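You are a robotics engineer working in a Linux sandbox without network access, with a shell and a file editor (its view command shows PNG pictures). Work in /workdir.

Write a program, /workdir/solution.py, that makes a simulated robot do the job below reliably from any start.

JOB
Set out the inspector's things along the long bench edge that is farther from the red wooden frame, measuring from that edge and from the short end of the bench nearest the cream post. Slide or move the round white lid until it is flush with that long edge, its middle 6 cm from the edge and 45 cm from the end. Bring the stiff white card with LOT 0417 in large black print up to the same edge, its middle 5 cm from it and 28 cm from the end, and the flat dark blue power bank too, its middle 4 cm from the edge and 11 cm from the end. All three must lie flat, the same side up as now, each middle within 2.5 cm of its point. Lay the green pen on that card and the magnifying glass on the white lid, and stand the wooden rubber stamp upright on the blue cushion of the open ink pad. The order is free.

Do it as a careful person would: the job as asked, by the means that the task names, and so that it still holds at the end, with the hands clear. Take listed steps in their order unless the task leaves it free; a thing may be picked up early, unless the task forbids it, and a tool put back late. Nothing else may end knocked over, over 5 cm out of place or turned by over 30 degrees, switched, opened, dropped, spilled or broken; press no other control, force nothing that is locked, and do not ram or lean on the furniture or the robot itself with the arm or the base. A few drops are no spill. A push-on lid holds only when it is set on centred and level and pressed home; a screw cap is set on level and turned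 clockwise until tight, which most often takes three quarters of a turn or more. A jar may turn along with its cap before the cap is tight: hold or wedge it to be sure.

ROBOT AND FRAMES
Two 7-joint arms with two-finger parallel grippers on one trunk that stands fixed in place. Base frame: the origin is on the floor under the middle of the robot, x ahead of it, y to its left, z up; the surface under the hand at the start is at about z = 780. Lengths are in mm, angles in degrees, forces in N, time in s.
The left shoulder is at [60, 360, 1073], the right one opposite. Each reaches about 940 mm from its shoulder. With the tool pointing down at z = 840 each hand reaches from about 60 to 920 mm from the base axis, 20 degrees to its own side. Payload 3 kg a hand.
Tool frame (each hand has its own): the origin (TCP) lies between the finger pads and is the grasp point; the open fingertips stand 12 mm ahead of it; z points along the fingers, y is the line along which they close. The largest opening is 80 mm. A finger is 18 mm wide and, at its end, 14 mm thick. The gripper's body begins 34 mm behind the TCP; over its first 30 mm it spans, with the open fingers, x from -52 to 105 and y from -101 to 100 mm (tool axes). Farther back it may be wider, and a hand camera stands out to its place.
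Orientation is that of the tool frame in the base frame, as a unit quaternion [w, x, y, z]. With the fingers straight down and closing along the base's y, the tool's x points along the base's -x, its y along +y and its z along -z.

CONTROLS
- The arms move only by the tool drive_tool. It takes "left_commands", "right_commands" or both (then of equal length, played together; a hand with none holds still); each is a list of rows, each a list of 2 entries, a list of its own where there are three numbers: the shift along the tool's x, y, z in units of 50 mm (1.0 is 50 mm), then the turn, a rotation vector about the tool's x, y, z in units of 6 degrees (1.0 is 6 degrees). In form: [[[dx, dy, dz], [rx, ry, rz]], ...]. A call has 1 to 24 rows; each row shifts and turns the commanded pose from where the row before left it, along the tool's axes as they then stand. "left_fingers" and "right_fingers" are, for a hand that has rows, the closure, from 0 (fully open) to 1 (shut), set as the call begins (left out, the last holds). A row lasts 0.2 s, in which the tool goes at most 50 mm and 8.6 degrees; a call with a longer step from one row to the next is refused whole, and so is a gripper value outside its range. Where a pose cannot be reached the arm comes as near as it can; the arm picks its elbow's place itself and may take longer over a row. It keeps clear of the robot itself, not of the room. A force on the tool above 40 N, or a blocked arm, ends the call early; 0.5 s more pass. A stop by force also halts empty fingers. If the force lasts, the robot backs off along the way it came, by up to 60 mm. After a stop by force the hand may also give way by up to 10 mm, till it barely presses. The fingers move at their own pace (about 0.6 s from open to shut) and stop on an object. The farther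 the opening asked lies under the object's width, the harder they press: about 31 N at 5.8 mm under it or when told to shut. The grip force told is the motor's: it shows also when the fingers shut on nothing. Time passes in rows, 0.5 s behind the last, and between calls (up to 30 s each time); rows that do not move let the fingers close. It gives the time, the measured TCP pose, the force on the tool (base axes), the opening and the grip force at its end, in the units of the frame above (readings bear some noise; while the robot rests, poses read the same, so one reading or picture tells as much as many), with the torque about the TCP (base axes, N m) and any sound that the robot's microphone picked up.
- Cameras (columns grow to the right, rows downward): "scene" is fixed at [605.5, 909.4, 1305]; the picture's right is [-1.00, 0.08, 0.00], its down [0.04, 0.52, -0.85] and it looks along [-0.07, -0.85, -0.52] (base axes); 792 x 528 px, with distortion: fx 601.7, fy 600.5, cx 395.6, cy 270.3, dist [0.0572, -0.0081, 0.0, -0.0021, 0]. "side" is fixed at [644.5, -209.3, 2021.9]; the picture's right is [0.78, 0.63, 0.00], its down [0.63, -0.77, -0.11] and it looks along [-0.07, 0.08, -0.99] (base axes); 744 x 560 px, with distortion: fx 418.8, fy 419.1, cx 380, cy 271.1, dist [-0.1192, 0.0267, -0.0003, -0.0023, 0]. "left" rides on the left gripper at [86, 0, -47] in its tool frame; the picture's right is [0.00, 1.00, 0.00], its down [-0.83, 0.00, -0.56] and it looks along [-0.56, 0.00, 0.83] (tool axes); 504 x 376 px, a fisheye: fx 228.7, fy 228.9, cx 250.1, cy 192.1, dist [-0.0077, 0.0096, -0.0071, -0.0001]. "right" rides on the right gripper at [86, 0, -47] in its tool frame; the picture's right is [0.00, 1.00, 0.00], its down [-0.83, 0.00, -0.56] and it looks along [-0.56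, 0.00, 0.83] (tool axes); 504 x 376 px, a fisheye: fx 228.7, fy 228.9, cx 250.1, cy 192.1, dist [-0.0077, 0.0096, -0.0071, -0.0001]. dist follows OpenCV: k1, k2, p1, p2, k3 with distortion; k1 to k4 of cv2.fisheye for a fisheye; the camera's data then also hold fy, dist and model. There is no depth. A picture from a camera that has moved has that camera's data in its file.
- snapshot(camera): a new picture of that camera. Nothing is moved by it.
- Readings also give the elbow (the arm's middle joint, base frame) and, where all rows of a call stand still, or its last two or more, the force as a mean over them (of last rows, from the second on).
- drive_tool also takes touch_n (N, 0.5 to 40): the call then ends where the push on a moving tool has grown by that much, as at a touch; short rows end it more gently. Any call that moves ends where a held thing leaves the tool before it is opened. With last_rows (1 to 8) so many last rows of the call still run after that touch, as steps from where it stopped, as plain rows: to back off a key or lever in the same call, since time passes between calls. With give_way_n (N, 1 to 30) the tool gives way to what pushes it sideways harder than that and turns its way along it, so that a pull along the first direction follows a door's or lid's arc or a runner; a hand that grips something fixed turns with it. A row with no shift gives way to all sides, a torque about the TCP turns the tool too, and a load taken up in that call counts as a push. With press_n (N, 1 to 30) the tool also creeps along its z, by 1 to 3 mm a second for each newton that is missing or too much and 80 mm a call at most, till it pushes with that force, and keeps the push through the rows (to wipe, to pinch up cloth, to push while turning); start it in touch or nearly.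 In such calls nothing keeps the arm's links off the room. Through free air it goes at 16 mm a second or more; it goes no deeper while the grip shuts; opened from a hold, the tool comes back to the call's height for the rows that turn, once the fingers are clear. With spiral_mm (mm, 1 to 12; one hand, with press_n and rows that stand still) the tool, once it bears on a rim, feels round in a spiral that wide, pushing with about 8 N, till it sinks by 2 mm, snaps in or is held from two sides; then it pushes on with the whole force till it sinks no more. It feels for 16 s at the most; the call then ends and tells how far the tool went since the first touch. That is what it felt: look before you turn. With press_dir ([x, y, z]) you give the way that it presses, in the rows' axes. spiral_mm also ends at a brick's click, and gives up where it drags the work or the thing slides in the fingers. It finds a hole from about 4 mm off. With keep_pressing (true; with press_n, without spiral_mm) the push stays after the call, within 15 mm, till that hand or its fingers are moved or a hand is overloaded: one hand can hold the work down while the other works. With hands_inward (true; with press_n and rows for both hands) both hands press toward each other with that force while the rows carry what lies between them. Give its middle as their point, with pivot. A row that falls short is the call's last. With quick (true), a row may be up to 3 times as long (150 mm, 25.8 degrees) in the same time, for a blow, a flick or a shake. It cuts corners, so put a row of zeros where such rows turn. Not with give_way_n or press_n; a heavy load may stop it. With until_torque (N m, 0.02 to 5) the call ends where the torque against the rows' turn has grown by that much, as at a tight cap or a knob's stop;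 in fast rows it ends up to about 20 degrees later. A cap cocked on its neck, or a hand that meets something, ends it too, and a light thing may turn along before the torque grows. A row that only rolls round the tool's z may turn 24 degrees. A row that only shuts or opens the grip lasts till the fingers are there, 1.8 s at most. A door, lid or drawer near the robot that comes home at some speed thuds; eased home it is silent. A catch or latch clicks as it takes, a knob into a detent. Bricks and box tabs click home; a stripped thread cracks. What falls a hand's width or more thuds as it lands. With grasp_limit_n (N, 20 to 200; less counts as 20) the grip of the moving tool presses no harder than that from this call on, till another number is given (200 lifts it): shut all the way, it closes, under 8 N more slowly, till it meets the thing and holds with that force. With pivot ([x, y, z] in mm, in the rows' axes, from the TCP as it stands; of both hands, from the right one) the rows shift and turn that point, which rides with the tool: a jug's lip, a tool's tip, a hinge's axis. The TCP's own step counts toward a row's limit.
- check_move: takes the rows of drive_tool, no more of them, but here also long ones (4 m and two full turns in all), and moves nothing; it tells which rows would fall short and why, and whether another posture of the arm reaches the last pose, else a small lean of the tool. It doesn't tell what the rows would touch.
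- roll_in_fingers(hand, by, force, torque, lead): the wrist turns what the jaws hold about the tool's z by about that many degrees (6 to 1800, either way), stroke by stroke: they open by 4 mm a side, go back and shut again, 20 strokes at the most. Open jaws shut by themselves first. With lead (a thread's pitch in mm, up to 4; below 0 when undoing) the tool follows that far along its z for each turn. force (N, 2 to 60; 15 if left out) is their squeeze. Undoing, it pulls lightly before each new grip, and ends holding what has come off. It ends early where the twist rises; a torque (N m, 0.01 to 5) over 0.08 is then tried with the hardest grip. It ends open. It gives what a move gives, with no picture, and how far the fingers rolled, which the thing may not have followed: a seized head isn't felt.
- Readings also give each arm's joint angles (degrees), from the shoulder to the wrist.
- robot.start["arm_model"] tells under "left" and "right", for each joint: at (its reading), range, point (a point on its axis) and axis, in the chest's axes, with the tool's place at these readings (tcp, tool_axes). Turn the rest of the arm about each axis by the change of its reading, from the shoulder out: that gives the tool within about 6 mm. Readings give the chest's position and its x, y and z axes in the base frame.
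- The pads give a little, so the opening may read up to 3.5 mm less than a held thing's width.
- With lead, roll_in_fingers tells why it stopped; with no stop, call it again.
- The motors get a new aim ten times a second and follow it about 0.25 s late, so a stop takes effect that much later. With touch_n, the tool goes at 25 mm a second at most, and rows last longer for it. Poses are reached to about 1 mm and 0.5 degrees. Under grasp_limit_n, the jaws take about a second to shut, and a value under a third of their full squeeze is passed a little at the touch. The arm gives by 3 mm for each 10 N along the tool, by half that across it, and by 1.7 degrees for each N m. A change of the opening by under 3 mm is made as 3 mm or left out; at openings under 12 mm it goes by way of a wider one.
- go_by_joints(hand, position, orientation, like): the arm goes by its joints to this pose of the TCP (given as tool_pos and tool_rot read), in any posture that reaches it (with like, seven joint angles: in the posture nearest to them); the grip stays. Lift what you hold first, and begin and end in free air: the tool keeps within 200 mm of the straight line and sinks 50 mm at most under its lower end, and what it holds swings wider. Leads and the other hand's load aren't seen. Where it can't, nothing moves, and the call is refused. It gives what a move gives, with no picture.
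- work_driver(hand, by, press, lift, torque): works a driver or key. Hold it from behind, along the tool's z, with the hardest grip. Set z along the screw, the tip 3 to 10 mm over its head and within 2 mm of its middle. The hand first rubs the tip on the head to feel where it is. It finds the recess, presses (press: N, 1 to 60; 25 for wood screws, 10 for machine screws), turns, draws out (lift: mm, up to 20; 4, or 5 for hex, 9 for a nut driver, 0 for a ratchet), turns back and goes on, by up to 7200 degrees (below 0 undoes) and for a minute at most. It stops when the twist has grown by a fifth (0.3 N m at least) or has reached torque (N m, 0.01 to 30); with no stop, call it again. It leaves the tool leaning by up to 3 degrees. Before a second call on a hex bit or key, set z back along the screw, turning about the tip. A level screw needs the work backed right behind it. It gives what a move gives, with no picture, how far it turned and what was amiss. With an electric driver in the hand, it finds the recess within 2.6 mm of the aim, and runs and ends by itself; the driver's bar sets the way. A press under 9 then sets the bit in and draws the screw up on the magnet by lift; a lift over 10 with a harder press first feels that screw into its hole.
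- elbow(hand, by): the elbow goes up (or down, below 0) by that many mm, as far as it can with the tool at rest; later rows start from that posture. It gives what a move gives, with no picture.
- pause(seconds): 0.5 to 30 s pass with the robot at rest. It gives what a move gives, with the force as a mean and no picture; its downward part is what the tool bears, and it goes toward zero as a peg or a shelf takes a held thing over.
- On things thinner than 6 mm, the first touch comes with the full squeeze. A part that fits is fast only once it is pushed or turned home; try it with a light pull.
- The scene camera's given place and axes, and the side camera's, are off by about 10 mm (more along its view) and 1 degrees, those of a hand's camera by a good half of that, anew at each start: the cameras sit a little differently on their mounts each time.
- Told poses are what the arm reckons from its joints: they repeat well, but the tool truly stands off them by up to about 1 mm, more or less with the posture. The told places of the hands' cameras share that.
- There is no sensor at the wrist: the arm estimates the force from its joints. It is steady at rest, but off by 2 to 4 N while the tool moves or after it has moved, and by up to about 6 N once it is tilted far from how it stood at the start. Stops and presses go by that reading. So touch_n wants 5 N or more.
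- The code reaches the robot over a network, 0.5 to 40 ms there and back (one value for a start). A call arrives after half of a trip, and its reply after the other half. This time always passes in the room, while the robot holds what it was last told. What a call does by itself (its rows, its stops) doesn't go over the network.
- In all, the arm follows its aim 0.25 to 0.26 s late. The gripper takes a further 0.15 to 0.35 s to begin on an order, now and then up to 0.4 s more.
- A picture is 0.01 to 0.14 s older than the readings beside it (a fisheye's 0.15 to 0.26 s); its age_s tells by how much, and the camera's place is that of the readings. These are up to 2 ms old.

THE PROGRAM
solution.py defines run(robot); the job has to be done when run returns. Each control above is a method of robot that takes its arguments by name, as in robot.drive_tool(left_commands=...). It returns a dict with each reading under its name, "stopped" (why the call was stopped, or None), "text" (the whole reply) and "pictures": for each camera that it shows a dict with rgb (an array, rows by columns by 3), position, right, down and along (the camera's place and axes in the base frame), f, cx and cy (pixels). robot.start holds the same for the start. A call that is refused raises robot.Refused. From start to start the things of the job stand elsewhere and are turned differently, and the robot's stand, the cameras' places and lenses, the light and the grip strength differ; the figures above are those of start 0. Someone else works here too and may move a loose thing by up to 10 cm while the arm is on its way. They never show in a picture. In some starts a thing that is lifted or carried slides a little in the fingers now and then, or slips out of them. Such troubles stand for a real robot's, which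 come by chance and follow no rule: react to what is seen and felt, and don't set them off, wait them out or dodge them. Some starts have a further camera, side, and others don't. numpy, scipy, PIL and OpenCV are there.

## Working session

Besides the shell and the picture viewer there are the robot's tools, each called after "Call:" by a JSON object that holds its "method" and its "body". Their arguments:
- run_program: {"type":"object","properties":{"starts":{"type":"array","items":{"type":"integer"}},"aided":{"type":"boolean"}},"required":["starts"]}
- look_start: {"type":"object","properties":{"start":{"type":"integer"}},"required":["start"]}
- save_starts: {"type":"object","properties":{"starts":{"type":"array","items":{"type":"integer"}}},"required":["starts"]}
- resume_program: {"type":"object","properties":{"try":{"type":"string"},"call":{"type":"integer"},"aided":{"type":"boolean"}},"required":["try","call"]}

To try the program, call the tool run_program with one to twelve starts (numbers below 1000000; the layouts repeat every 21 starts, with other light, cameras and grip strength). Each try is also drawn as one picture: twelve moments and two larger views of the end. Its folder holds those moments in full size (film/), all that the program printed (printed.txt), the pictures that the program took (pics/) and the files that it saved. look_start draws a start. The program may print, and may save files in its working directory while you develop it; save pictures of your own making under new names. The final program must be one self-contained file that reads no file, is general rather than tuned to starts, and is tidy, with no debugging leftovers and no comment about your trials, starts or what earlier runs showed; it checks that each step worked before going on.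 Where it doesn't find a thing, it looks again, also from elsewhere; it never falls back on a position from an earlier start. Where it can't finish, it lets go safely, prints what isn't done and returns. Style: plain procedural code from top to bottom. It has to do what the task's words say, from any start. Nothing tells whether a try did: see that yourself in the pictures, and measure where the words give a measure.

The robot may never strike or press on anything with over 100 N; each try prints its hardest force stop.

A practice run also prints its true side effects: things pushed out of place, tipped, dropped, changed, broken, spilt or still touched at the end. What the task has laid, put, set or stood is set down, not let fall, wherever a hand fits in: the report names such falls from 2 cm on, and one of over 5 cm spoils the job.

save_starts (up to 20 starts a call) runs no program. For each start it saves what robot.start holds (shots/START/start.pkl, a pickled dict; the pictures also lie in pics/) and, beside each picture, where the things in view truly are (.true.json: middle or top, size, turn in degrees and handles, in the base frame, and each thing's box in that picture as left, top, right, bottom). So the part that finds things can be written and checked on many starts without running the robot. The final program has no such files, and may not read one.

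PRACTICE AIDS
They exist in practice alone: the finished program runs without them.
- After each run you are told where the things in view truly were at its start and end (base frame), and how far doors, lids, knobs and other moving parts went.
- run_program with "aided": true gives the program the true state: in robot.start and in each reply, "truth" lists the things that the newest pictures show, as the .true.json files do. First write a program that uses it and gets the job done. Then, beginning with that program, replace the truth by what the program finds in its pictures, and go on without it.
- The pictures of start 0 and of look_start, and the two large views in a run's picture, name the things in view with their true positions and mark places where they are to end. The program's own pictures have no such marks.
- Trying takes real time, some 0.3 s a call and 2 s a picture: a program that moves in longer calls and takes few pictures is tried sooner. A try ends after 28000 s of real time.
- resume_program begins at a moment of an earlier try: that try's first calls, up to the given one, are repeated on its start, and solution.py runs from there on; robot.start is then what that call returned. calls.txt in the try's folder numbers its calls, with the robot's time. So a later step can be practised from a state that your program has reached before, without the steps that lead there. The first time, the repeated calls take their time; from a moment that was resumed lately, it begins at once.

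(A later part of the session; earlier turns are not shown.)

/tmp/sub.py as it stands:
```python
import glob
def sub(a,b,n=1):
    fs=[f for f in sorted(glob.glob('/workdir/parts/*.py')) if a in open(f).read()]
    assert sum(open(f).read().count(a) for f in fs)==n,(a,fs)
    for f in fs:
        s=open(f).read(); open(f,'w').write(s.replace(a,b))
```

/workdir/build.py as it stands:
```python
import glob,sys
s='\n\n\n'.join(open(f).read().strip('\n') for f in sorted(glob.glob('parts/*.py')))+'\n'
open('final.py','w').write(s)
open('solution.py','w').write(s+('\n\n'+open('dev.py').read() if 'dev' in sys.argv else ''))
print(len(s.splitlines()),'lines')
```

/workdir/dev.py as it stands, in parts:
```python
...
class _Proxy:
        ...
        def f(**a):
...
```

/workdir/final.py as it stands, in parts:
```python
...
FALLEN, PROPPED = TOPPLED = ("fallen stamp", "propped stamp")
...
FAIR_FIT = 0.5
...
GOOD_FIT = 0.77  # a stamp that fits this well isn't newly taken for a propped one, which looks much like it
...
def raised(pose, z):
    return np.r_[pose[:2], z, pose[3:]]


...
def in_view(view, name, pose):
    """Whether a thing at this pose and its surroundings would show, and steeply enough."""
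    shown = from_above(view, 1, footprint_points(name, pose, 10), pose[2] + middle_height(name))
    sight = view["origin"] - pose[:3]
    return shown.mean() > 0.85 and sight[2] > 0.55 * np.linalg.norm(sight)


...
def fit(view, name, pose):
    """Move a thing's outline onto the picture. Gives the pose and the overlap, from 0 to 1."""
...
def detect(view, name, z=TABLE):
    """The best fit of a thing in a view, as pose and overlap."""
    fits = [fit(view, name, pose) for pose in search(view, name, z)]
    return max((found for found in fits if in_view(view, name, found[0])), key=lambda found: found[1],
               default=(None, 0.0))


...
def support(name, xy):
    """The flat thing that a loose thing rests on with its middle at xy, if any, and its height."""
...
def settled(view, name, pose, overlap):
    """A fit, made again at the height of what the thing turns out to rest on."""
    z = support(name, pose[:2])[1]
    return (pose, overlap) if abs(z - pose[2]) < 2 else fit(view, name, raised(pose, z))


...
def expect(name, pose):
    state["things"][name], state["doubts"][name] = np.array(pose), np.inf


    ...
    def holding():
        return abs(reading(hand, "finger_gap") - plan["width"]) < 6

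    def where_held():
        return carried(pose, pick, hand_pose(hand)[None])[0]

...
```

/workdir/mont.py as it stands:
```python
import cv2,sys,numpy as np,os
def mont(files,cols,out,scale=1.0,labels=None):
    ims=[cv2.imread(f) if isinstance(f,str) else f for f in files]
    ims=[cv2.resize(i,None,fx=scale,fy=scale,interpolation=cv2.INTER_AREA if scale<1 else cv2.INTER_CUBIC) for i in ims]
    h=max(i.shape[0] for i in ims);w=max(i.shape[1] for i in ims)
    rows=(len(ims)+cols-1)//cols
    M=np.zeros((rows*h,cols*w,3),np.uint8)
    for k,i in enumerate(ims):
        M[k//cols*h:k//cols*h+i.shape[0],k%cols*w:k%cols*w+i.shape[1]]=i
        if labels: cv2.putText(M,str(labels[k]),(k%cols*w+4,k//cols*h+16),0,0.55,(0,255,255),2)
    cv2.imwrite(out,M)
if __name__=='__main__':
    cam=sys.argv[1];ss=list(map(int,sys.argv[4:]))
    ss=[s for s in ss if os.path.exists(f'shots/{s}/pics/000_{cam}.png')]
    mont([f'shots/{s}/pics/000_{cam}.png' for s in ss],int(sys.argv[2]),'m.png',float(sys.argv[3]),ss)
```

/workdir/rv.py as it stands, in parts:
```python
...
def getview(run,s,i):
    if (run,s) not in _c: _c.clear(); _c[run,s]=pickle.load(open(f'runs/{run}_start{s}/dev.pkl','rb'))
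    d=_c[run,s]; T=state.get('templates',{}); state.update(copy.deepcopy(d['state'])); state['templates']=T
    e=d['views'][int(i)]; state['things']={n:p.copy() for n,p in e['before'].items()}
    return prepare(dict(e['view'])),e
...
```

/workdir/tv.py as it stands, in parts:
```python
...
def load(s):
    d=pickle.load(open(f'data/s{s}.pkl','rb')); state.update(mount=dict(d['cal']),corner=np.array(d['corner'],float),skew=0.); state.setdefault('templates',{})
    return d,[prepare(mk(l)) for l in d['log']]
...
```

Call:
{"method": "run_program", "body": {"starts": [126,127,128,129,130,131,132,133,134,137], "aided": true}}

```text
start 126: the program ran to its end; ended at 367 s after 184 calls; force stops 0; side effects: none; picture: runs/047_start126/film.png
truly, at the start (base frame, mm): lid middle [750.0, 90.0, 785.0], turned 90.0 degrees; bare bench strip top [680.0, -120.0, 780.0], turned 90.0 degrees; inspection card middle [650.0, 262.0, 780.0], turned 90.0 degrees; power bank middle [792.0, 408.0, 787.0], turned 90.0 degrees; pen middle [605.0, -119.0, 785.0], turned -107.0 degrees; magnifying glass middle [644.0, -377.0, 789.0], turned 65.0 degrees; rubber stamp middle [780.0, -305.0, 819.0], turned -44.0 degrees; ink pad top [786.0, -60.0, 794.0], turned 90.0 degrees; ink pad middle [750.0, -60.0, 788.0], turned 90.0 degrees; green-slip bag middle [885.0, -53.0, 895.0], turned 90.0 degrees; steel bowl middle [930.0, -260.0, 809.0], turned 90.0 degrees; rejected pin middle [930.0, -258.0, 788.0], turned -85.0 degrees; blue-slip bag middle [885.0, 111.0, 910.0], turned 90.0 degrees; rejected pin middle [944.0, -263.0, 788.0], turned 98.0 degrees
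truly, at the end (base frame, mm): lid middle [612.0, 50.0, 785.0], turned 91.0 degrees; bare bench strip top [680.0, -120.0, 780.0], turned 90.0 degrees; inspection card middle [601.0, 219.0, 780.0], turned 90.0 degrees; power bank middle [592.0, 389.0, 787.0], turned 90.0 degrees; pen middle [601.0, 220.0, 786.0], turned -90.0 degrees; magnifying glass middle [608.0, 42.0, 798.0], turned 60.0 degrees; rubber stamp middle [781.0, -52.0, 833.0], turned -94.0 degrees; ink pad top [786.0, -60.0, 794.0], turned 90.0 degrees
truly, parts that move: fan rotor turns from 0 (shut) to 360 (open) degrees: -0 at the start, -0 to -0 on the way, -0 at the end
All six things are set out.
calls 184 time 366.8 tries [0, 5, 5, 2, 2, 0, 0, 2, 2] searches 0

start 127: the program ran to its end; ended at 378 s after 186 calls; force stops 0; side effects: none; picture: runs/047_start127/film.png
truly, at the start (base frame, mm): lid middle [500.0, 90.0, 785.0], turned 90.0 degrees; bare bench strip top [430.0, -120.0, 780.0], turned 90.0 degrees; inspection card middle [406.0, 334.0, 780.0], turned 90.0 degrees; power bank middle [531.0, 325.0, 787.0], turned 90.0 degrees; pen middle [363.0, -109.0, 785.0], turned 60.0 degrees; magnifying glass middle [373.0, -472.0, 789.0], turned -158.0 degrees; rubber stamp middle [495.0, -321.0, 819.0], turned -148.0 degrees; ink pad top [515.0, -70.0, 794.0], turned 170.0 degrees; black desk fan plug middle [794.0, 255.0, 915.0], turned 90.0 degrees; green-slip bag middle [635.0, -52.0, 895.0], turned 90.0 degrees; steel bowl middle [680.0, -260.0, 809.0], turned 90.0 degrees; blue-slip bag middle [635.0, 112.0, 910.0], turned 90.0 degrees; rejected pin middle [666.0, -260.0, 788.0], turned 84.0 degrees; rejected pin middle [680.0, -258.0, 788.0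], turned -85.0 degrees; rejected pin middle [694.0, -263.0, 788.0], turned 98.0 degrees; ink pad middle [509.0, -106.0, 788.0], turned 170.0 degrees
truly, at the end (base frame, mm): lid middle [363.0, 49.0, 785.0], turned 91.0 degrees; bare bench strip top [430.0, -120.0, 780.0], turned 90.0 degrees; inspection card middle [348.0, 217.0, 780.0], turned 91.0 degrees; power bank middle [341.0, 389.0, 787.0], turned 90.0 degrees; pen middle [352.0, 218.0, 786.0], turned 90.0 degrees; magnifying glass middle [370.0, 61.0, 798.0], turned -120.0 degrees; rubber stamp middle [517.0, -69.0, 833.0], turned 172.0 degrees; ink pad top [515.0, -70.0, 794.0], turned 170.0 degrees; stud bag middle [418.0, -897.0, 880.0], turned 90.0 degrees; collar bag middle [617.0, -698.0, 815.0], turned 90.0 degrees; blue rag middle [629.0, -720.0, 813.0], its own corners [[692.0, -817.0, 783.0], [717.0, -657.0, 781.0], [580.0, -631.0, 796.0], [542.0, -777.0, 782.0]], 68% lying open; white rag middle [689.0, -632.0, 796.0], its own corners [[765.0, -575.0, 781.0], [765.0, -576.0, 783.0], [604.0, -609.0, 815.0], [602.0, -610.0, 807.0]], 39% lying open; large pin bag middle [725.0, -458.0, 910.0], turned 90.0 degrees
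All six things are set out.
calls 186 time 377.6 tries [0, 6, 4, 2, 2, 0, 0, 2, 2] searches 0

start 128: the program ran to its end; ended at 584 s after 296 calls; force stops 0; side effects: none; picture: runs/047_start128/film.png
truly, at the start (base frame, mm): lid middle [750.0, 90.0, 785.0], turned 90.0 degrees; bare bench strip top [680.0, -120.0, 780.0], turned 90.0 degrees; inspection card middle [579.0, 317.0, 780.0], turned 90.0 degrees; power bank middle [666.0, 329.0, 787.0], turned 90.0 degrees; pen middle [701.0, -177.0, 785.0], turned -21.0 degrees; magnifying glass middle [661.0, -404.0, 789.0], turned 19.0 degrees; rubber stamp middle [754.0, -266.0, 819.0], turned 179.0 degrees; ink pad top [786.0, -60.0, 794.0], turned 90.0 degrees; ink pad middle [750.0, -60.0, 788.0], turned 90.0 degrees; green-slip bag middle [885.0, -53.0, 895.0], turned 90.0 degrees; blue-slip bag middle [885.0, 111.0, 910.0], turned 90.0 degrees; steel bowl middle [930.0, -260.0, 809.0], turned 90.0 degrees; rejected pin middle [916.0, -260.0, 788.0], turned 84.0 degrees; rejected pin middle [930.0, -258.0, 788.0], turned -85.0 degrees; rejected pin middle [944.0, -263.0, 788.0], turned 98.0 degrees
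truly, at the end (base frame, mm): lid middle [611.0, 50.0, 785.0], turned 91.0 degrees; bare bench strip top [680.0, -120.0, 780.0], turned 90.0 degrees; inspection card middle [605.0, 219.0, 780.0], turned 91.0 degrees; power bank middle [591.0, 388.0, 787.0], turned 89.0 degrees; pen middle [605.0, 214.0, 786.0], turned 91.0 degrees; magnifying glass middle [607.0, 41.0, 798.0], turned 60.0 degrees; rubber stamp middle [780.0, -56.0, 833.0], turned -82.0 degrees; ink pad top [786.0, -60.0, 794.0], turned 90.0 degrees
All six things are set out.
calls 296 time 584.4 tries [0, 6, 4, 5, 6, 8, 0, 2, 2] searches 0

start 129: the program ran to its end; ended at 416 s after 198 calls; force stops 0; side effects: none; picture: runs/047_start129/film.png
truly, at the start (base frame, mm): lid middle [600.0, 40.0, 785.0], turned 90.0 degrees; bare bench strip top [530.0, -170.0, 780.0], turned 90.0 degrees; inspection card middle [627.0, 320.0, 780.0], turned 90.0 degrees; power bank middle [542.0, 341.0, 787.0], turned 90.0 degrees; pen middle [555.0, -263.0, 785.0], turned 109.0 degrees; magnifying glass middle [580.0, -529.0, 789.0], turned 148.0 degrees; rubber stamp middle [490.0, -299.0, 819.0], turned -83.0 degrees; ink pad top [636.0, -110.0, 794.0], turned 90.0 degrees; ink pad middle [600.0, -110.0, 788.0], turned 90.0 degrees; green-slip bag middle [735.0, -102.0, 895.0], turned 90.0 degrees; blue-slip bag middle [735.0, 62.0, 910.0], turned 90.0 degrees; steel bowl middle [780.0, -310.0, 809.0], turned 90.0 degrees; rejected pin middle [766.0, -310.0, 788.0], turned 84.0 degrees; rejected pin middle [780.0, -308.0, 788.0], turned -85.0 degrees; rejected pin middle [794.0, -313.0, 788.0], turned 98.0 degrees; large pin bag middle [825.0, -508.0, 910.0], turned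 90.0 degrees
truly, at the end (base frame, mm): lid middle [461.0, -1.0, 785.0], turned 91.0 degrees; bare bench strip top [530.0, -170.0, 780.0], turned 90.0 degrees; inspection card middle [452.0, 169.0, 780.0], turned 92.0 degrees; power bank middle [441.0, 339.0, 787.0], turned 89.0 degrees; pen middle [453.0, 169.0, 786.0], turned 92.0 degrees; magnifying glass middle [460.0, -9.0, 798.0], turned 75.0 degrees; rubber stamp middle [630.0, -110.0, 833.0], turned -92.0 degrees; ink pad top [636.0, -110.0, 794.0], turned 90.0 degrees
truly, parts that move: fan rotor turns from 0 (shut) to 360 (open) degrees: -0 at the start, -0 to -0 on the way, -0 at the end
All six things are set out.
calls 198 time 416.2 tries [0, 5, 5, 2, 2, 0, 0, 2, 2] searches 0

start 130: the program ran to its end; ended at 457 s after 229 calls; force stops 0; side effects: none; picture: runs/047_start130/film.png
truly, at the start (base frame, mm): lid middle [650.0, 90.0, 785.0], turned 90.0 degrees; bare bench strip top [580.0, -120.0, 780.0], turned 90.0 degrees; inspection card middle [677.0, 227.0, 780.0], turned 90.0 degrees; power bank middle [708.0, 375.0, 787.0], turned 90.0 degrees; pen middle [521.0, -114.0, 785.0], turned 115.0 degrees; magnifying glass middle [603.0, -470.0, 789.0], turned 90.0 degrees; rubber stamp middle [680.0, -246.0, 819.0], turned 126.0 degrees; ink pad top [648.0, -135.0, 794.0], turned -7.0 degrees; ink pad middle [652.0, -99.0, 788.0], turned -7.0 degrees; blue-slip bag middle [785.0, 111.0, 910.0], turned 90.0 degrees; green-slip bag middle [785.0, -53.0, 895.0], turned 90.0 degrees; rejected pin middle [816.0, -260.0, 788.0], turned 84.0 degrees; steel bowl middle [830.0, -260.0, 809.0], turned 90.0 degrees; rejected pin middle [830.0, -258.0, 788.0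], turned -85.0 degrees; rejected pin middle [844.0, -263.0, 788.0], turned 98.0 degrees; black desk fan plug middle [944.0, 255.0, 915.0], turned 90.0 degrees
truly, at the end (base frame, mm): lid middle [512.0, 52.0, 785.0], turned 90.0 degrees; bare bench strip top [580.0, -120.0, 780.0], turned 90.0 degrees; inspection card middle [499.0, 220.0, 780.0], turned 89.0 degrees; power bank middle [491.0, 391.0, 787.0], turned 90.0 degrees; pen middle [502.0, 221.0, 786.0], turned 89.0 degrees; magnifying glass middle [509.0, 43.0, 798.0], turned 75.0 degrees; rubber stamp middle [647.0, -135.0, 833.0], turned 174.0 degrees; ink pad top [648.0, -135.0, 794.0], turned -7.0 degrees; stud bag middle [567.0, -897.0, 880.0], turned 90.0 degrees
truly, parts that move: fan rotor turns from 0 (shut) to 360 (open) degrees: -0 at the start, -0 to -0 on the way, -0 at the end
All six things are set out.
calls 229 time 456.6 tries [0, 8, 6, 2, 2, 0, 0, 2, 2] searches 0

start 131: the program ran to its end; ended at 527 s after 258 calls; force stops 0; side effects: none; picture: runs/047_start131/film.png
truly, at the start (base frame, mm): lid middle [550.0, 40.0, 785.0], turned 90.0 degrees; bare bench strip top [480.0, -170.0, 780.0], turned 90.0 degrees; inspection card middle [448.0, 325.0, 780.0], turned 90.0 degrees; power bank middle [526.0, 385.0, 787.0], turned 90.0 degrees; pen middle [418.0, -210.0, 785.0], turned -177.0 degrees; magnifying glass middle [453.0, -388.0, 789.0], turned 132.0 degrees; rubber stamp middle [607.0, -299.0, 819.0], turned -107.0 degrees; ink pad top [586.0, -110.0, 794.0], turned 90.0 degrees; green-slip bag middle [685.0, -103.0, 895.0], turned 90.0 degrees; steel bowl middle [730.0, -310.0, 809.0], turned 90.0 degrees; rejected pin middle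 [716.0, -310.0, 788.0], turned 84.0 degrees; rejected pin middle [730.0, -308.0, 788.0], turned -85.0 degrees; rejected pin middle [744.0, -313.0, 788.0], turned 98.0 degrees; ink pad middle [550.0, -110.0, 788.0], turned 90.0 degrees; large pin bag middle [774.0, -509.0, 910.0], turned 90.0 degrees; blue-slip bag middle [685.0, 61.0, 910.0], turned 90.0 degrees
truly, at the end (base frame, mm): lid middle [410.0, 1.0, 785.0], turned 71.0 degrees; bare bench strip top [480.0, -170.0, 780.0], turned 90.0 degrees; inspection card middle [399.0, 169.0, 780.0], turned 89.0 degrees; power bank middle [390.0, 340.0, 787.0], turned 90.0 degrees; pen middle [413.0, 168.0, 787.0], turned 88.0 degrees; magnifying glass middle [407.0, -6.0, 798.0], turned 60.0 degrees; rubber stamp middle [580.0, -104.0, 833.0], turned -90.0 degrees; ink pad top [586.0, -110.0, 794.0], turned 90.0 degrees; stud bag middle [467.0, -947.0, 880.0], turned 90.0 degrees; collar bag middle [667.0, -749.0, 815.0], turned 90.0 degrees
All six things are set out.
calls 258 time 527.1 tries [0, 10, 5, 2, 2, 0, 0, 4, 4] searches 1

start 132: the program ran to its end; ended at 408 s after 204 calls; force stops 0; side effects: none; picture: runs/047_start132/film.png
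truly, at the start (base frame, mm): lid middle [600.0, 90.0, 785.0], turned 90.0 degrees; bare bench strip top [530.0, -120.0, 780.0], turned 90.0 degrees; inspection card middle [633.0, 357.0, 780.0], turned 90.0 degrees; power bank middle [518.0, 398.0, 787.0], turned 90.0 degrees; pen middle [474.0, -121.0, 785.0], turned 73.0 degrees; magnifying glass middle [483.0, -372.0, 789.0], turned 143.0 degrees; rubber stamp middle [585.0, -185.0, 819.0], turned -19.0 degrees; ink pad top [636.0, -60.0, 794.0], turned 90.0 degrees; ink pad middle [600.0, -60.0, 788.0], turned 90.0 degrees; green-slip bag middle [735.0, -53.0, 895.0], turned 90.0 degrees; blue-slip bag middle [735.0, 111.0, 910.0], turned 90.0 degrees; black desk fan plug middle [894.0, 255.0, 915.0], turned 90.0 degrees; steel bowl middle [780.0, -260.0, 809.0], turned 90.0 degrees; rejected pin middle [766.0, -260.0, 788.0], turned 84.0 degrees; rejected pin middle [780.0, -258.0, 788.0], turned -85.0 degrees; rejected pin middle [794.0, -263.0, 788.0], turned 98.0 degrees
truly, at the end (base frame, mm): lid middle [463.0, 48.0, 785.0], turned 88.0 degrees; bare bench strip top [530.0, -120.0, 780.0], turned 90.0 degrees; inspection card middle [452.0, 217.0, 780.0], turned 90.0 degrees; power bank middle [441.0, 387.0, 787.0], turned 90.0 degrees; pen middle [454.0, 218.0, 786.0], turned 90.0 degrees; magnifying glass middle [464.0, 55.0, 798.0], turned -105.0 degrees; rubber stamp middle [631.0, -55.0, 833.0], turned 94.0 degrees; ink pad top [636.0, -60.0, 794.0], turned 90.0 degrees; stud bag middle [517.0, -897.0, 880.0], turned 90.0 degrees
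truly, parts that move: fan rotor turns from 0 (shut) to 360 (open) degrees: -0 at the start, -0 to -0 on the way, -0 at the end
All six things are set out.
calls 204 time 408.1 tries [0, 5, 6, 2, 2, 0, 0, 2, 2] searches 0

start 133: the program ran to its end; ended at 363 s after 171 calls; force stops 0; side effects: none; picture: runs/047_start133/film.png
truly, at the start (base frame, mm): lid middle [550.0, 90.0, 785.0], turned 90.0 degrees; bare bench strip top [480.0, -120.0, 780.0], turned 90.0 degrees; inspection card middle [427.0, 337.0, 780.0], turned 90.0 degrees; power bank middle [574.0, 307.0, 787.0], turned 90.0 degrees; pen middle [402.0, -103.0, 785.0], turned -139.0 degrees; magnifying glass middle [435.0, -369.0, 789.0], turned -124.0 degrees; rubber stamp middle [565.0, -235.0, 819.0], turned -79.0 degrees; ink pad top [537.0, -21.0, 794.0], turned 177.0 degrees; ink pad middle [535.0, -57.0, 788.0], turned 177.0 degrees; green-slip bag middle [685.0, -52.0, 895.0], turned 90.0 degrees; blue-slip bag middle [685.0, 112.0, 910.0], turned 90.0 degrees; rejected pin middle [716.0, -260.0, 788.0], turned 84.0 degrees; steel bowl middle [730.0, -260.0, 809.0], turned 90.0 degrees; rejected pin middle [730.0, -258.0, 788.0], turned -85.0 degrees; rejected pin middle [744.0, -263.0, 788.0], turned 98.0 degrees; black desk fan plug middle [844.0, 255.0, 915.0], turned 90.0 degrees
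truly, at the end (base frame, mm): lid middle [412.0, 53.0, 785.0], turned 92.0 degrees; bare bench strip top [480.0, -120.0, 780.0], turned 90.0 degrees; inspection card middle [398.0, 219.0, 780.0], turned 91.0 degrees; power bank middle [389.0, 389.0, 787.0], turned 90.0 degrees; pen middle [396.0, 219.0, 785.0], turned -89.0 degrees; magnifying glass middle [415.0, 61.0, 798.0], turned -105.0 degrees; rubber stamp middle [536.0, -22.0, 833.0], turned -5.0 degrees; ink pad top [537.0, -21.0, 794.0], turned 177.0 degrees; stud bag middle [468.0, -897.0, 880.0], turned 90.0 degrees; collar bag middle [667.0, -698.0, 815.0], turned 90.0 degrees; blue rag middle [679.0, -720.0, 813.0], its own corners [[742.0, -817.0, 783.0], [767.0, -657.0, 781.0], [630.0, -631.0, 796.0], [592.0, -777.0, 782.0]], 68% lying open
truly, parts that move: fan rotor turns from 0 (shut) to 360 (open) degrees: -0 at the start, -0 to -0 on the way, -0 at the end
All six things are set out.
calls 171 time 363.1 tries [0, 5, 4, 2, 2, 0, 0, 2, 2] searches 0

start 134: the program ran to its end; ended at 420 s after 205 calls; force stops 0; side effects: none; picture: runs/047_start134/film.png
truly, at the start (base frame, mm): lid middle [600.0, 140.0, 785.0], turned 90.0 degrees; bare bench strip top [530.0, -70.0, 780.0], turned 90.0 degrees; inspection card middle [474.0, 415.0, 780.0], turned 90.0 degrees; power bank middle [618.0, 319.0, 787.0], turned 90.0 degrees; pen middle [455.0, -174.0, 785.0], turned 165.0 degrees; magnifying glass middle [592.0, -349.0, 789.0], turned -123.0 degrees; rubber stamp middle [610.0, -166.0, 819.0], turned -174.0 degrees; ink pad top [636.0, -10.0, 794.0], turned 90.0 degrees; ink pad middle [600.0, -10.0, 788.0], turned 90.0 degrees; green-slip bag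 middle [735.0, -3.0, 895.0], turned 90.0 degrees; blue-slip bag middle [735.0, 161.0, 910.0], turned 90.0 degrees; rejected pin middle [766.0, -210.0, 788.0], turned 84.0 degrees; steel bowl middle [780.0, -210.0, 809.0], turned 90.0 degrees; rejected pin middle [780.0, -208.0, 788.0], turned -85.0 degrees; rejected pin middle [794.0, -213.0, 788.0], turned 98.0 degrees
truly, at the end (base frame, mm): lid middle [462.0, 99.0, 785.0], turned 91.0 degrees; bare bench strip top [530.0, -70.0, 780.0], turned 90.0 degrees; inspection card middle [451.0, 267.0, 780.0], turned 91.0 degrees; power bank middle [441.0, 449.0, 787.0], turned 90.0 degrees; pen middle [452.0, 271.0, 786.0], turned 90.0 degrees; magnifying glass middle [466.0, 105.0, 798.0], turned -106.0 degrees; rubber stamp middle [629.0, -11.0, 833.0], turned -90.0 degrees; ink pad top [636.0, -10.0, 794.0], turned 90.0 degrees; stud bag middle [517.0, -847.0, 880.0], turned 90.0 degrees
truly, parts that move: fan rotor turns from 0 (shut) to 360 (open) degrees: -0 at the start, -0 to -0 on the way, -0 at the end
All six things are set out.
calls 205 time 420.4 tries [0, 7, 4, 2, 2, 0, 0, 2, 4] searches 0

start 137: the program ran to its end; ended at 1342 s after 432 calls; force stops 0; side effects: none; picture: runs/047_start137/film.png
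truly, at the start (base frame, mm): lid middle [550.0, 90.0, 785.0], turned 90.0 degrees; bare bench strip top [480.0, -120.0, 780.0], turned 90.0 degrees; inspection card middle [408.0, 389.0, 780.0], turned 90.0 degrees; power bank middle [540.0, 429.0, 787.0], turned 90.0 degrees; pen middle [363.0, -121.0, 785.0], turned -89.0 degrees; magnifying glass middle [466.0, -241.0, 789.0], turned -92.0 degrees; rubber stamp middle [615.0, -347.0, 819.0], turned -81.0 degrees; ink pad top [490.0, -42.0, 794.0], turned -94.0 degrees; green-slip bag middle [685.0, -53.0, 895.0], turned 90.0 degrees; blue-slip bag middle [685.0, 111.0, 910.0], turned 90.0 degrees; steel bowl middle [730.0, -260.0, 809.0], turned 90.0 degrees; ink pad middle [526.0, -45.0, 788.0], turned -94.0 degrees; rejected pin middle [716.0, -260.0, 788.0], turned 84.0 degrees; rejected pin middle [730.0, -258.0, 788.0], turned -85.0 degrees; rejected pin middle [744.0, -263.0, 788.0], turned 98.0 degrees; black phone middle [951.0, -84.0, 811.0], turned 29.0 degrees
truly, at the end (base frame, mm): lid middle [412.0, 65.0, 785.0], turned 92.0 degrees; bare bench strip top [480.0, -120.0, 780.0], turned 90.0 degrees; inspection card middle [400.0, 220.0, 780.0], turned 90.0 degrees; power bank middle [389.0, 389.0, 787.0], turned 90.0 degrees; pen middle [399.0, 224.0, 786.0], turned -90.0 degrees; magnifying glass middle [416.0, 70.0, 798.0], turned -120.0 degrees; rubber stamp middle [490.0, -41.0, 833.0], turned -94.0 degrees; ink pad top [490.0, -42.0, 794.0], turned -94.0 degrees; stud bag middle [467.0, -897.0, 880.0], turned 90.0 degrees; collar bag middle [667.0, -699.0, 815.0], turned 90.0 degrees; blue rag middle [679.0, -721.0, 813.0], its own corners [[742.0, -817.0, 783.0], [767.0, -658.0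, 781.0], [630.0, -631.0, 796.0], [592.0, -778.0, 782.0]], 68% lying open
Not done: stamp
calls 432 time 1341.8 tries [0, 7, 5, 4, 3, 0, 24, 2, 2] searches 0
```

```bash
cd /workdir && awk '/PLAN stamp/{c++} c>=1' runs/047_start137/dev.txt | grep -v "^    [0-9]" | sed 's/(.route.*//; s/ink pad \[[^;]*;//' | cut -c1-140 | head -40; grep -c "propped" runs/047_*/dev.txt
```

```text
PLAN stamp right m24.7 c2.9 from [266.3 847.7] [57.  -5.8  0. ] to [138.7 541.5] [ 71. -19.   0.] spot [138.7 541.5] 446 
  look#34 stamp [263.7 848.7] z0 y99 e[ 0.1 -0.8]
PLAN stamp right m24.7 c0.9 from [263.7 848.7] [57.  -5.8  0. ] to [138.7 541.5] [ 71. -19.   0.] spot [138.7 541.5] 446 
  close#35 stamp True score 0.95 shift 1.0 true 0.8
      TRUE stamp [ 615. -347.  819.  -81.    0.] -> [ 615. -347.  849.  -80.    0.]
      TRUE stamp [ 615. -347.  849.  -80.    0.] -> [489. -41. 848. -93.   0.]
      TRUE stamp [489. -41. 848. -93.   0.] -> [489. -40. 850. -93.   0.]
  close#36 ink pad True score 0.94 shift 2.5 true 1.3
      TRUE stamp [489. -40. 850. -93.   0.] -> [490. -41. 840. -94.   0.]
      TRUE stamp [490. -41. 840. -94.   0.] -> [490. -41. 833. -94.   0.]
  look#37  stamp [143.8 542.9] z14 y126 e[ 4.3 -1.3]
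PLAN stamp right m32.2 c2.3 from [143.8 542.9] [71. 36.  0.] to [137.5 543.2] [71. -4.  0.] spot [137.5 543.2] 446 
  look#38  stamp [139.9 542.2] z14 y85 e[ 0.4 -0.7]
PLAN none
  look#39 
  look#40 lid [ 61.5 436.8] z0 y0 e[-0.3 -1.4]; propped stamp [133.5 530. ] z14 y132 s0.71; magnifier [ 64.9 430.1] z10 y240 e[-0.9  0.3]
  look#41 
PLAN propped stamp left m30.3 c39.5 from [160.3 559.7] [ 62.  -47.8   0. ] to [169.9 714.7] [ 48. -60.   0.] spot [150. 680.] 120 
  look#42  stamp [139.3 541.9] z14 y86 e[-0.2 -0.4]
PLAN none
  look#43 
  look#44 lid [ 61.4 436.5] z0 y0 e[-0.4 -1.2]; propped stamp [132.3 529.6] z14 y133 s0.71; magnifier [ 65.1 429.7] z10 y240 e[-0.8  0.7]
  look#45 
PLAN propped stamp right m31.9 c40.8 from [159.4 559. ] [ 62.  132.9   0. ] to [169.9 714.7] [ 48. 120.   0.] spot [150. 680.] 120 
  look#46 stamp [142.8 542.6] z14 y87 e[ 3.3 -1.1]
PLAN none
  look#47 
  look#48 lid [ 61.6 436.5] z0 y0 e[-0.2 -1.2]; propped stamp [132.8 528.8] z14 y492 s0.71; magnifier [ 65.  429.8] z10 y240 e[-0.9  0.5]
  look#49 
PLAN propped stamp left m16.8 c41.4 from [159.3 558.8] [ 63.6 -48.4  12. ] to [127.6 666.4] [49.6 20.  12. ] spot [ 90. 680.] 200 
  look#50  stamp [139.6 541.9] z14 y265 e[ 0.2 -0.4]
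PLAN none
  look#51 
  look#52 lid [ 60.9 436.5] z0 y0 e[-1.  -1.2]; propped stamp [132.8 530. ] z14 y133 s0.71; magnifier [ 64.2 430. ] z10 y240 e[-1.6  0.3]
  look#53 
PLAN propped stamp left m20.1 c41.6 from [159.8 559.5] [ 63.8 -47.3 -14. ] to [169.9 714.7] [ 49.8 -60.  -14. ] spot [150. 680.] 120 
  look#54  stamp [139.9 541.6] z14 y267 e[ 0.4 -0.1]
PLAN none
  look#55 
  look#56 lid [ 61.6 436.8] z0 y0 e[-0.2 -1.5]; propped stamp [133.6 530.5] z14 y492 s0.71; magnifier [ 65.1 430. ] z10 y240 e[-0.8  0.3]
runs/047_start126/dev.txt:0
runs/047_start127/dev.txt:0
runs/047_start128/dev.txt:0
runs/047_start129/dev.txt:0
runs/047_start130/dev.txt:0
runs/047_start131/dev.txt:0
runs/047_start132/dev.txt:0
runs/047_start133/dev.txt:0
runs/047_start134/dev.txt:0
runs/047_start137/dev.txt:49
```

```bash
cd /workdir && python3 rv.py 047,137,37,stamp 047,137,39,stamp 047,137,40,stamp 047,137,40,propped
```

```text
(no output)
```

View /workdir/m.png

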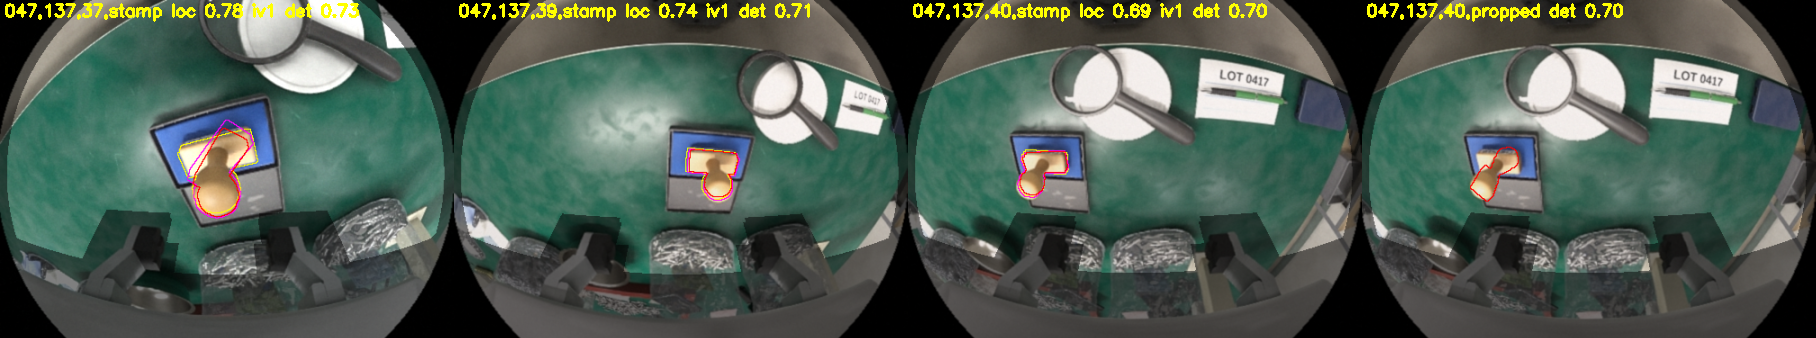

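```bash
cd /workdir && cat > /tmp/e.py <<'E'
from sub import sub
sub('''        if name == PROPPED and name not in before and rival > GOOD_FIT:
            continue
''','''        if name == PROPPED and name not in before:
            rival += 0.1  # this outline fits the stamp fairly however it stands, so it needs a clear lead
        if rival > GOOD_FIT:
            continue
''')
sub('''GOOD_FIT = 0.77  # a stamp that fits this well isn't newly taken for a propped one, which looks much like it''','''GOOD_FIT = 0.87  # where the stamp fits this well, its other ways to lie aren't tried''')
E
cd /tmp && python3 e.py && cd /workdir && python3 build.py dev && cat > forms3.py <<'E'
import os; os.environ['OMP_NUM_THREADS']='1'
import sys,glob,pickle
from multiprocessing import Pool
from final import *
import rv
def job(f):
    run,s=f.split('/')[1].split('_start'); d=pickle.load(open(f,'rb')); out=[]; V=d['views']
    idx=[i for i,e in enumerate(V) if not e.get('close') and 'stamp' in e['truth'] and e['truth']['stamp'][4]<3 and 'stamp' in e['before'] and np.linalg.norm(e['view']['tcp'][:2]-e['truth']['stamp'][:2])<260]
    for i in idx[-7:]:
        v,e=rv.getview(run,s,i); t=e['truth']['stamp']; p=np.r_[t[:2],t[2]-39,t[3]]
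        if not in_view(v,'stamp',p): continue
        a=fit(v,'stamp',p)[1]; r=[round(a,2)]
        if a<.8:
            for n in TOPPLED:
                q,sc=detect(v,n)
                if sc>FAIR_FIT: q,sc=settled(v,n,q,sc)
                r.append(round(sc,2))
        out.append((run,s,i,r))
    return out
if __name__=='__main__':
    fs=[f for a in sys.argv[1:] for f in sorted(glob.glob(f'runs/{a}*/dev.pkl'))]
    R=sum(Pool(2).map(job,fs,1),[])
    print(len(R),'upright score pct',np.percentile([r[3][0] for r in R],[0,5,25,50]).round(2).tolist())
    for r in R:
        if len(r[3])>1 and max(r[3][1:])>r[3][0]-.05: print(r)
E
time python3 forms3.py 047 037 025
```

```text
1242 lines
137 upright score pct [0.65, 0.78, 0.87, 0.89]
('047', '137', 124, [0.67, 0.6, 0.7])
('047', '137', 128, [0.69, 0.61, 0.71])
('047', '137', 132, [0.68, 0.6, 0.71])
('047', '137', 136, [0.69, 0.61, 0.71])
real	1m3.507s
user	1m59.559s
sys	0m1.413s
```

```bash
cd /workdir && rm -rf parts_v5 && cp -r parts parts_v5 && python3 build.py && cmp final.py solution.py && awk 'length>120' solution.py | wc -l && sed -n '/^def twins/,/^def is_found/p' solution.py
```

```text
1242 lines
0
def twins(name):
    """The other ways in which the same thing may stand or lie."""
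    return STAMPS - {name} if name in STAMPS else set()


def observe(view):
    """Update the things' poses from a view. A thing that isn't where it should be is forgotten."""
    things, before, seen = state["things"], dict(state["things"]), {}
    for name in LOOKS:
        if not all(in_view(view, twin, things[twin]) for twin in twins(name) & things.keys()):
            continue
        rival = max((seen.get(twin, 0) for twin in twins(name)), default=0)
        if name == PROPPED and name not in before:
            rival += 0.1  # this outline fits the stamp fairly however it stands, so it needs a clear lead
        if rival > GOOD_FIT:
            continue
        known = before.get(name, state["last known"].get(name))
        if known is not None and not in_view(view, name, known):
            if name in things:
                continue
            known = None
        pose, overlap = (None, 0.0) if known is None else settled(view, name, *fit(view, name, known))
        found = overlap > FAIR_FIT and np.linalg.norm(pose[:2] - known[:2]) < 15
        if overlap < SURE_FIT[name] + 0.05:
            elsewhere, better = detect(view, name)
            if better > FAIR_FIT:
                elsewhere, better = settled(view, name, elsewhere, better)
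            if better > overlap + 0.1 * found:
                found = found and better <= SURE_FIT[name]
                pose, overlap = (pose, overlap) if found else (elsewhere, better)
        taken = pose is not None and name not in LOOSE and any(
            footprint_distance(other, things[other], pose[:2]) < 0 for other in things.keys() - LOOSE - {name})
        if (found or (overlap > SURE_FIT[name] and not taken)) and overlap > rival:
            for twin in twins(name):
                things.pop(twin, None)
            error = doubt(view, pose)
            if (name not in things or error < 1.2 * state["doubts"][name]
                    or np.linalg.norm(pose[:2] - known[:2]) > 4 + 6 * error):
                things[name], state["doubts"][name] = pose, error
            seen[name] = overlap
        elif name in things and np.linalg.norm(view["origin"] - known[:3]) < 330:
            miss(view, name)
    return seen


def is_found(name):
```

Call:
{"method": "resume_program", "body": {"try": "038_start84", "call": 168}}

```text
start 84: the program ran to its end; ended at 584 s after 98 calls; force stops 0; side effects: none; picture: runs/048_start84/film.png
truly, at the start (base frame, mm): lid middle [750.0, 90.0, 785.0], turned 90.0 degrees; bare bench strip top [680.0, -120.0, 780.0], turned 90.0 degrees; inspection card middle [650.0, 262.0, 780.0], turned 90.0 degrees; power bank middle [792.0, 408.0, 787.0], turned 90.0 degrees; pen middle [605.0, -119.0, 785.0], turned -107.0 degrees; magnifying glass middle [644.0, -377.0, 789.0], turned 65.0 degrees; rubber stamp middle [780.0, -305.0, 819.0], turned -44.0 degrees; ink pad top [786.0, -60.0, 794.0], turned 90.0 degrees; ink pad middle [750.0, -60.0, 788.0], turned 90.0 degrees; green-slip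 bag middle [885.0, -53.0, 895.0], turned 90.0 degrees; rejected pin middle [916.0, -260.0, 788.0], turned 84.0 degrees; steel bowl middle [930.0, -260.0, 809.0], turned 90.0 degrees; rejected pin middle [930.0, -258.0, 788.0], turned -85.0 degrees; rejected pin middle [944.0, -263.0, 788.0], turned 98.0 degrees; large pin bag middle [974.0, -459.0, 910.0], turned 90.0 degrees
truly, at the end (base frame, mm): lid middle [613.0, 49.0, 785.0], turned 92.0 degrees; bare bench strip top [680.0, -120.0, 780.0], turned 90.0 degrees; inspection card middle [604.0, 218.0, 780.0], turned 94.0 degrees; power bank middle [592.0, 390.0, 787.0], turned 90.0 degrees; pen middle [603.0, 222.0, 786.0], turned -86.0 degrees; magnifying glass middle [609.0, 42.0, 798.0], turned 60.0 degrees; rubber stamp middle [779.0, -55.0, 833.0], turned -92.0 degrees; ink pad top [786.0, -60.0, 794.0], turned 90.0 degrees
truly, parts that move: fan rotor turns from 0 (shut) to 360 (open) degrees: -0 at the start, -0 to -0 on the way, -0 at the end
All six things are set out.
```

```bash
cd /workdir && cat > /tmp/e.py <<'E'
from sub import sub
sub('''        expect(name, raised(where_held(), support(name, where_held()[:2])[1]))
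''','''        if not holding():
            print(f"The {name} slipped from the fingers; looking for it.")
        expect(name, raised(where_held(), support(name, where_held()[:2])[1]))
''')
E
cd /tmp && python3 e.py && cd /workdir && python3 build.py && cmp final.py solution.py && python3 -c "import solution" && md5sum solution.py
```

```text
1244 lines
2eb461d0f69ec3b33419eaa1208819b6  solution.py
```

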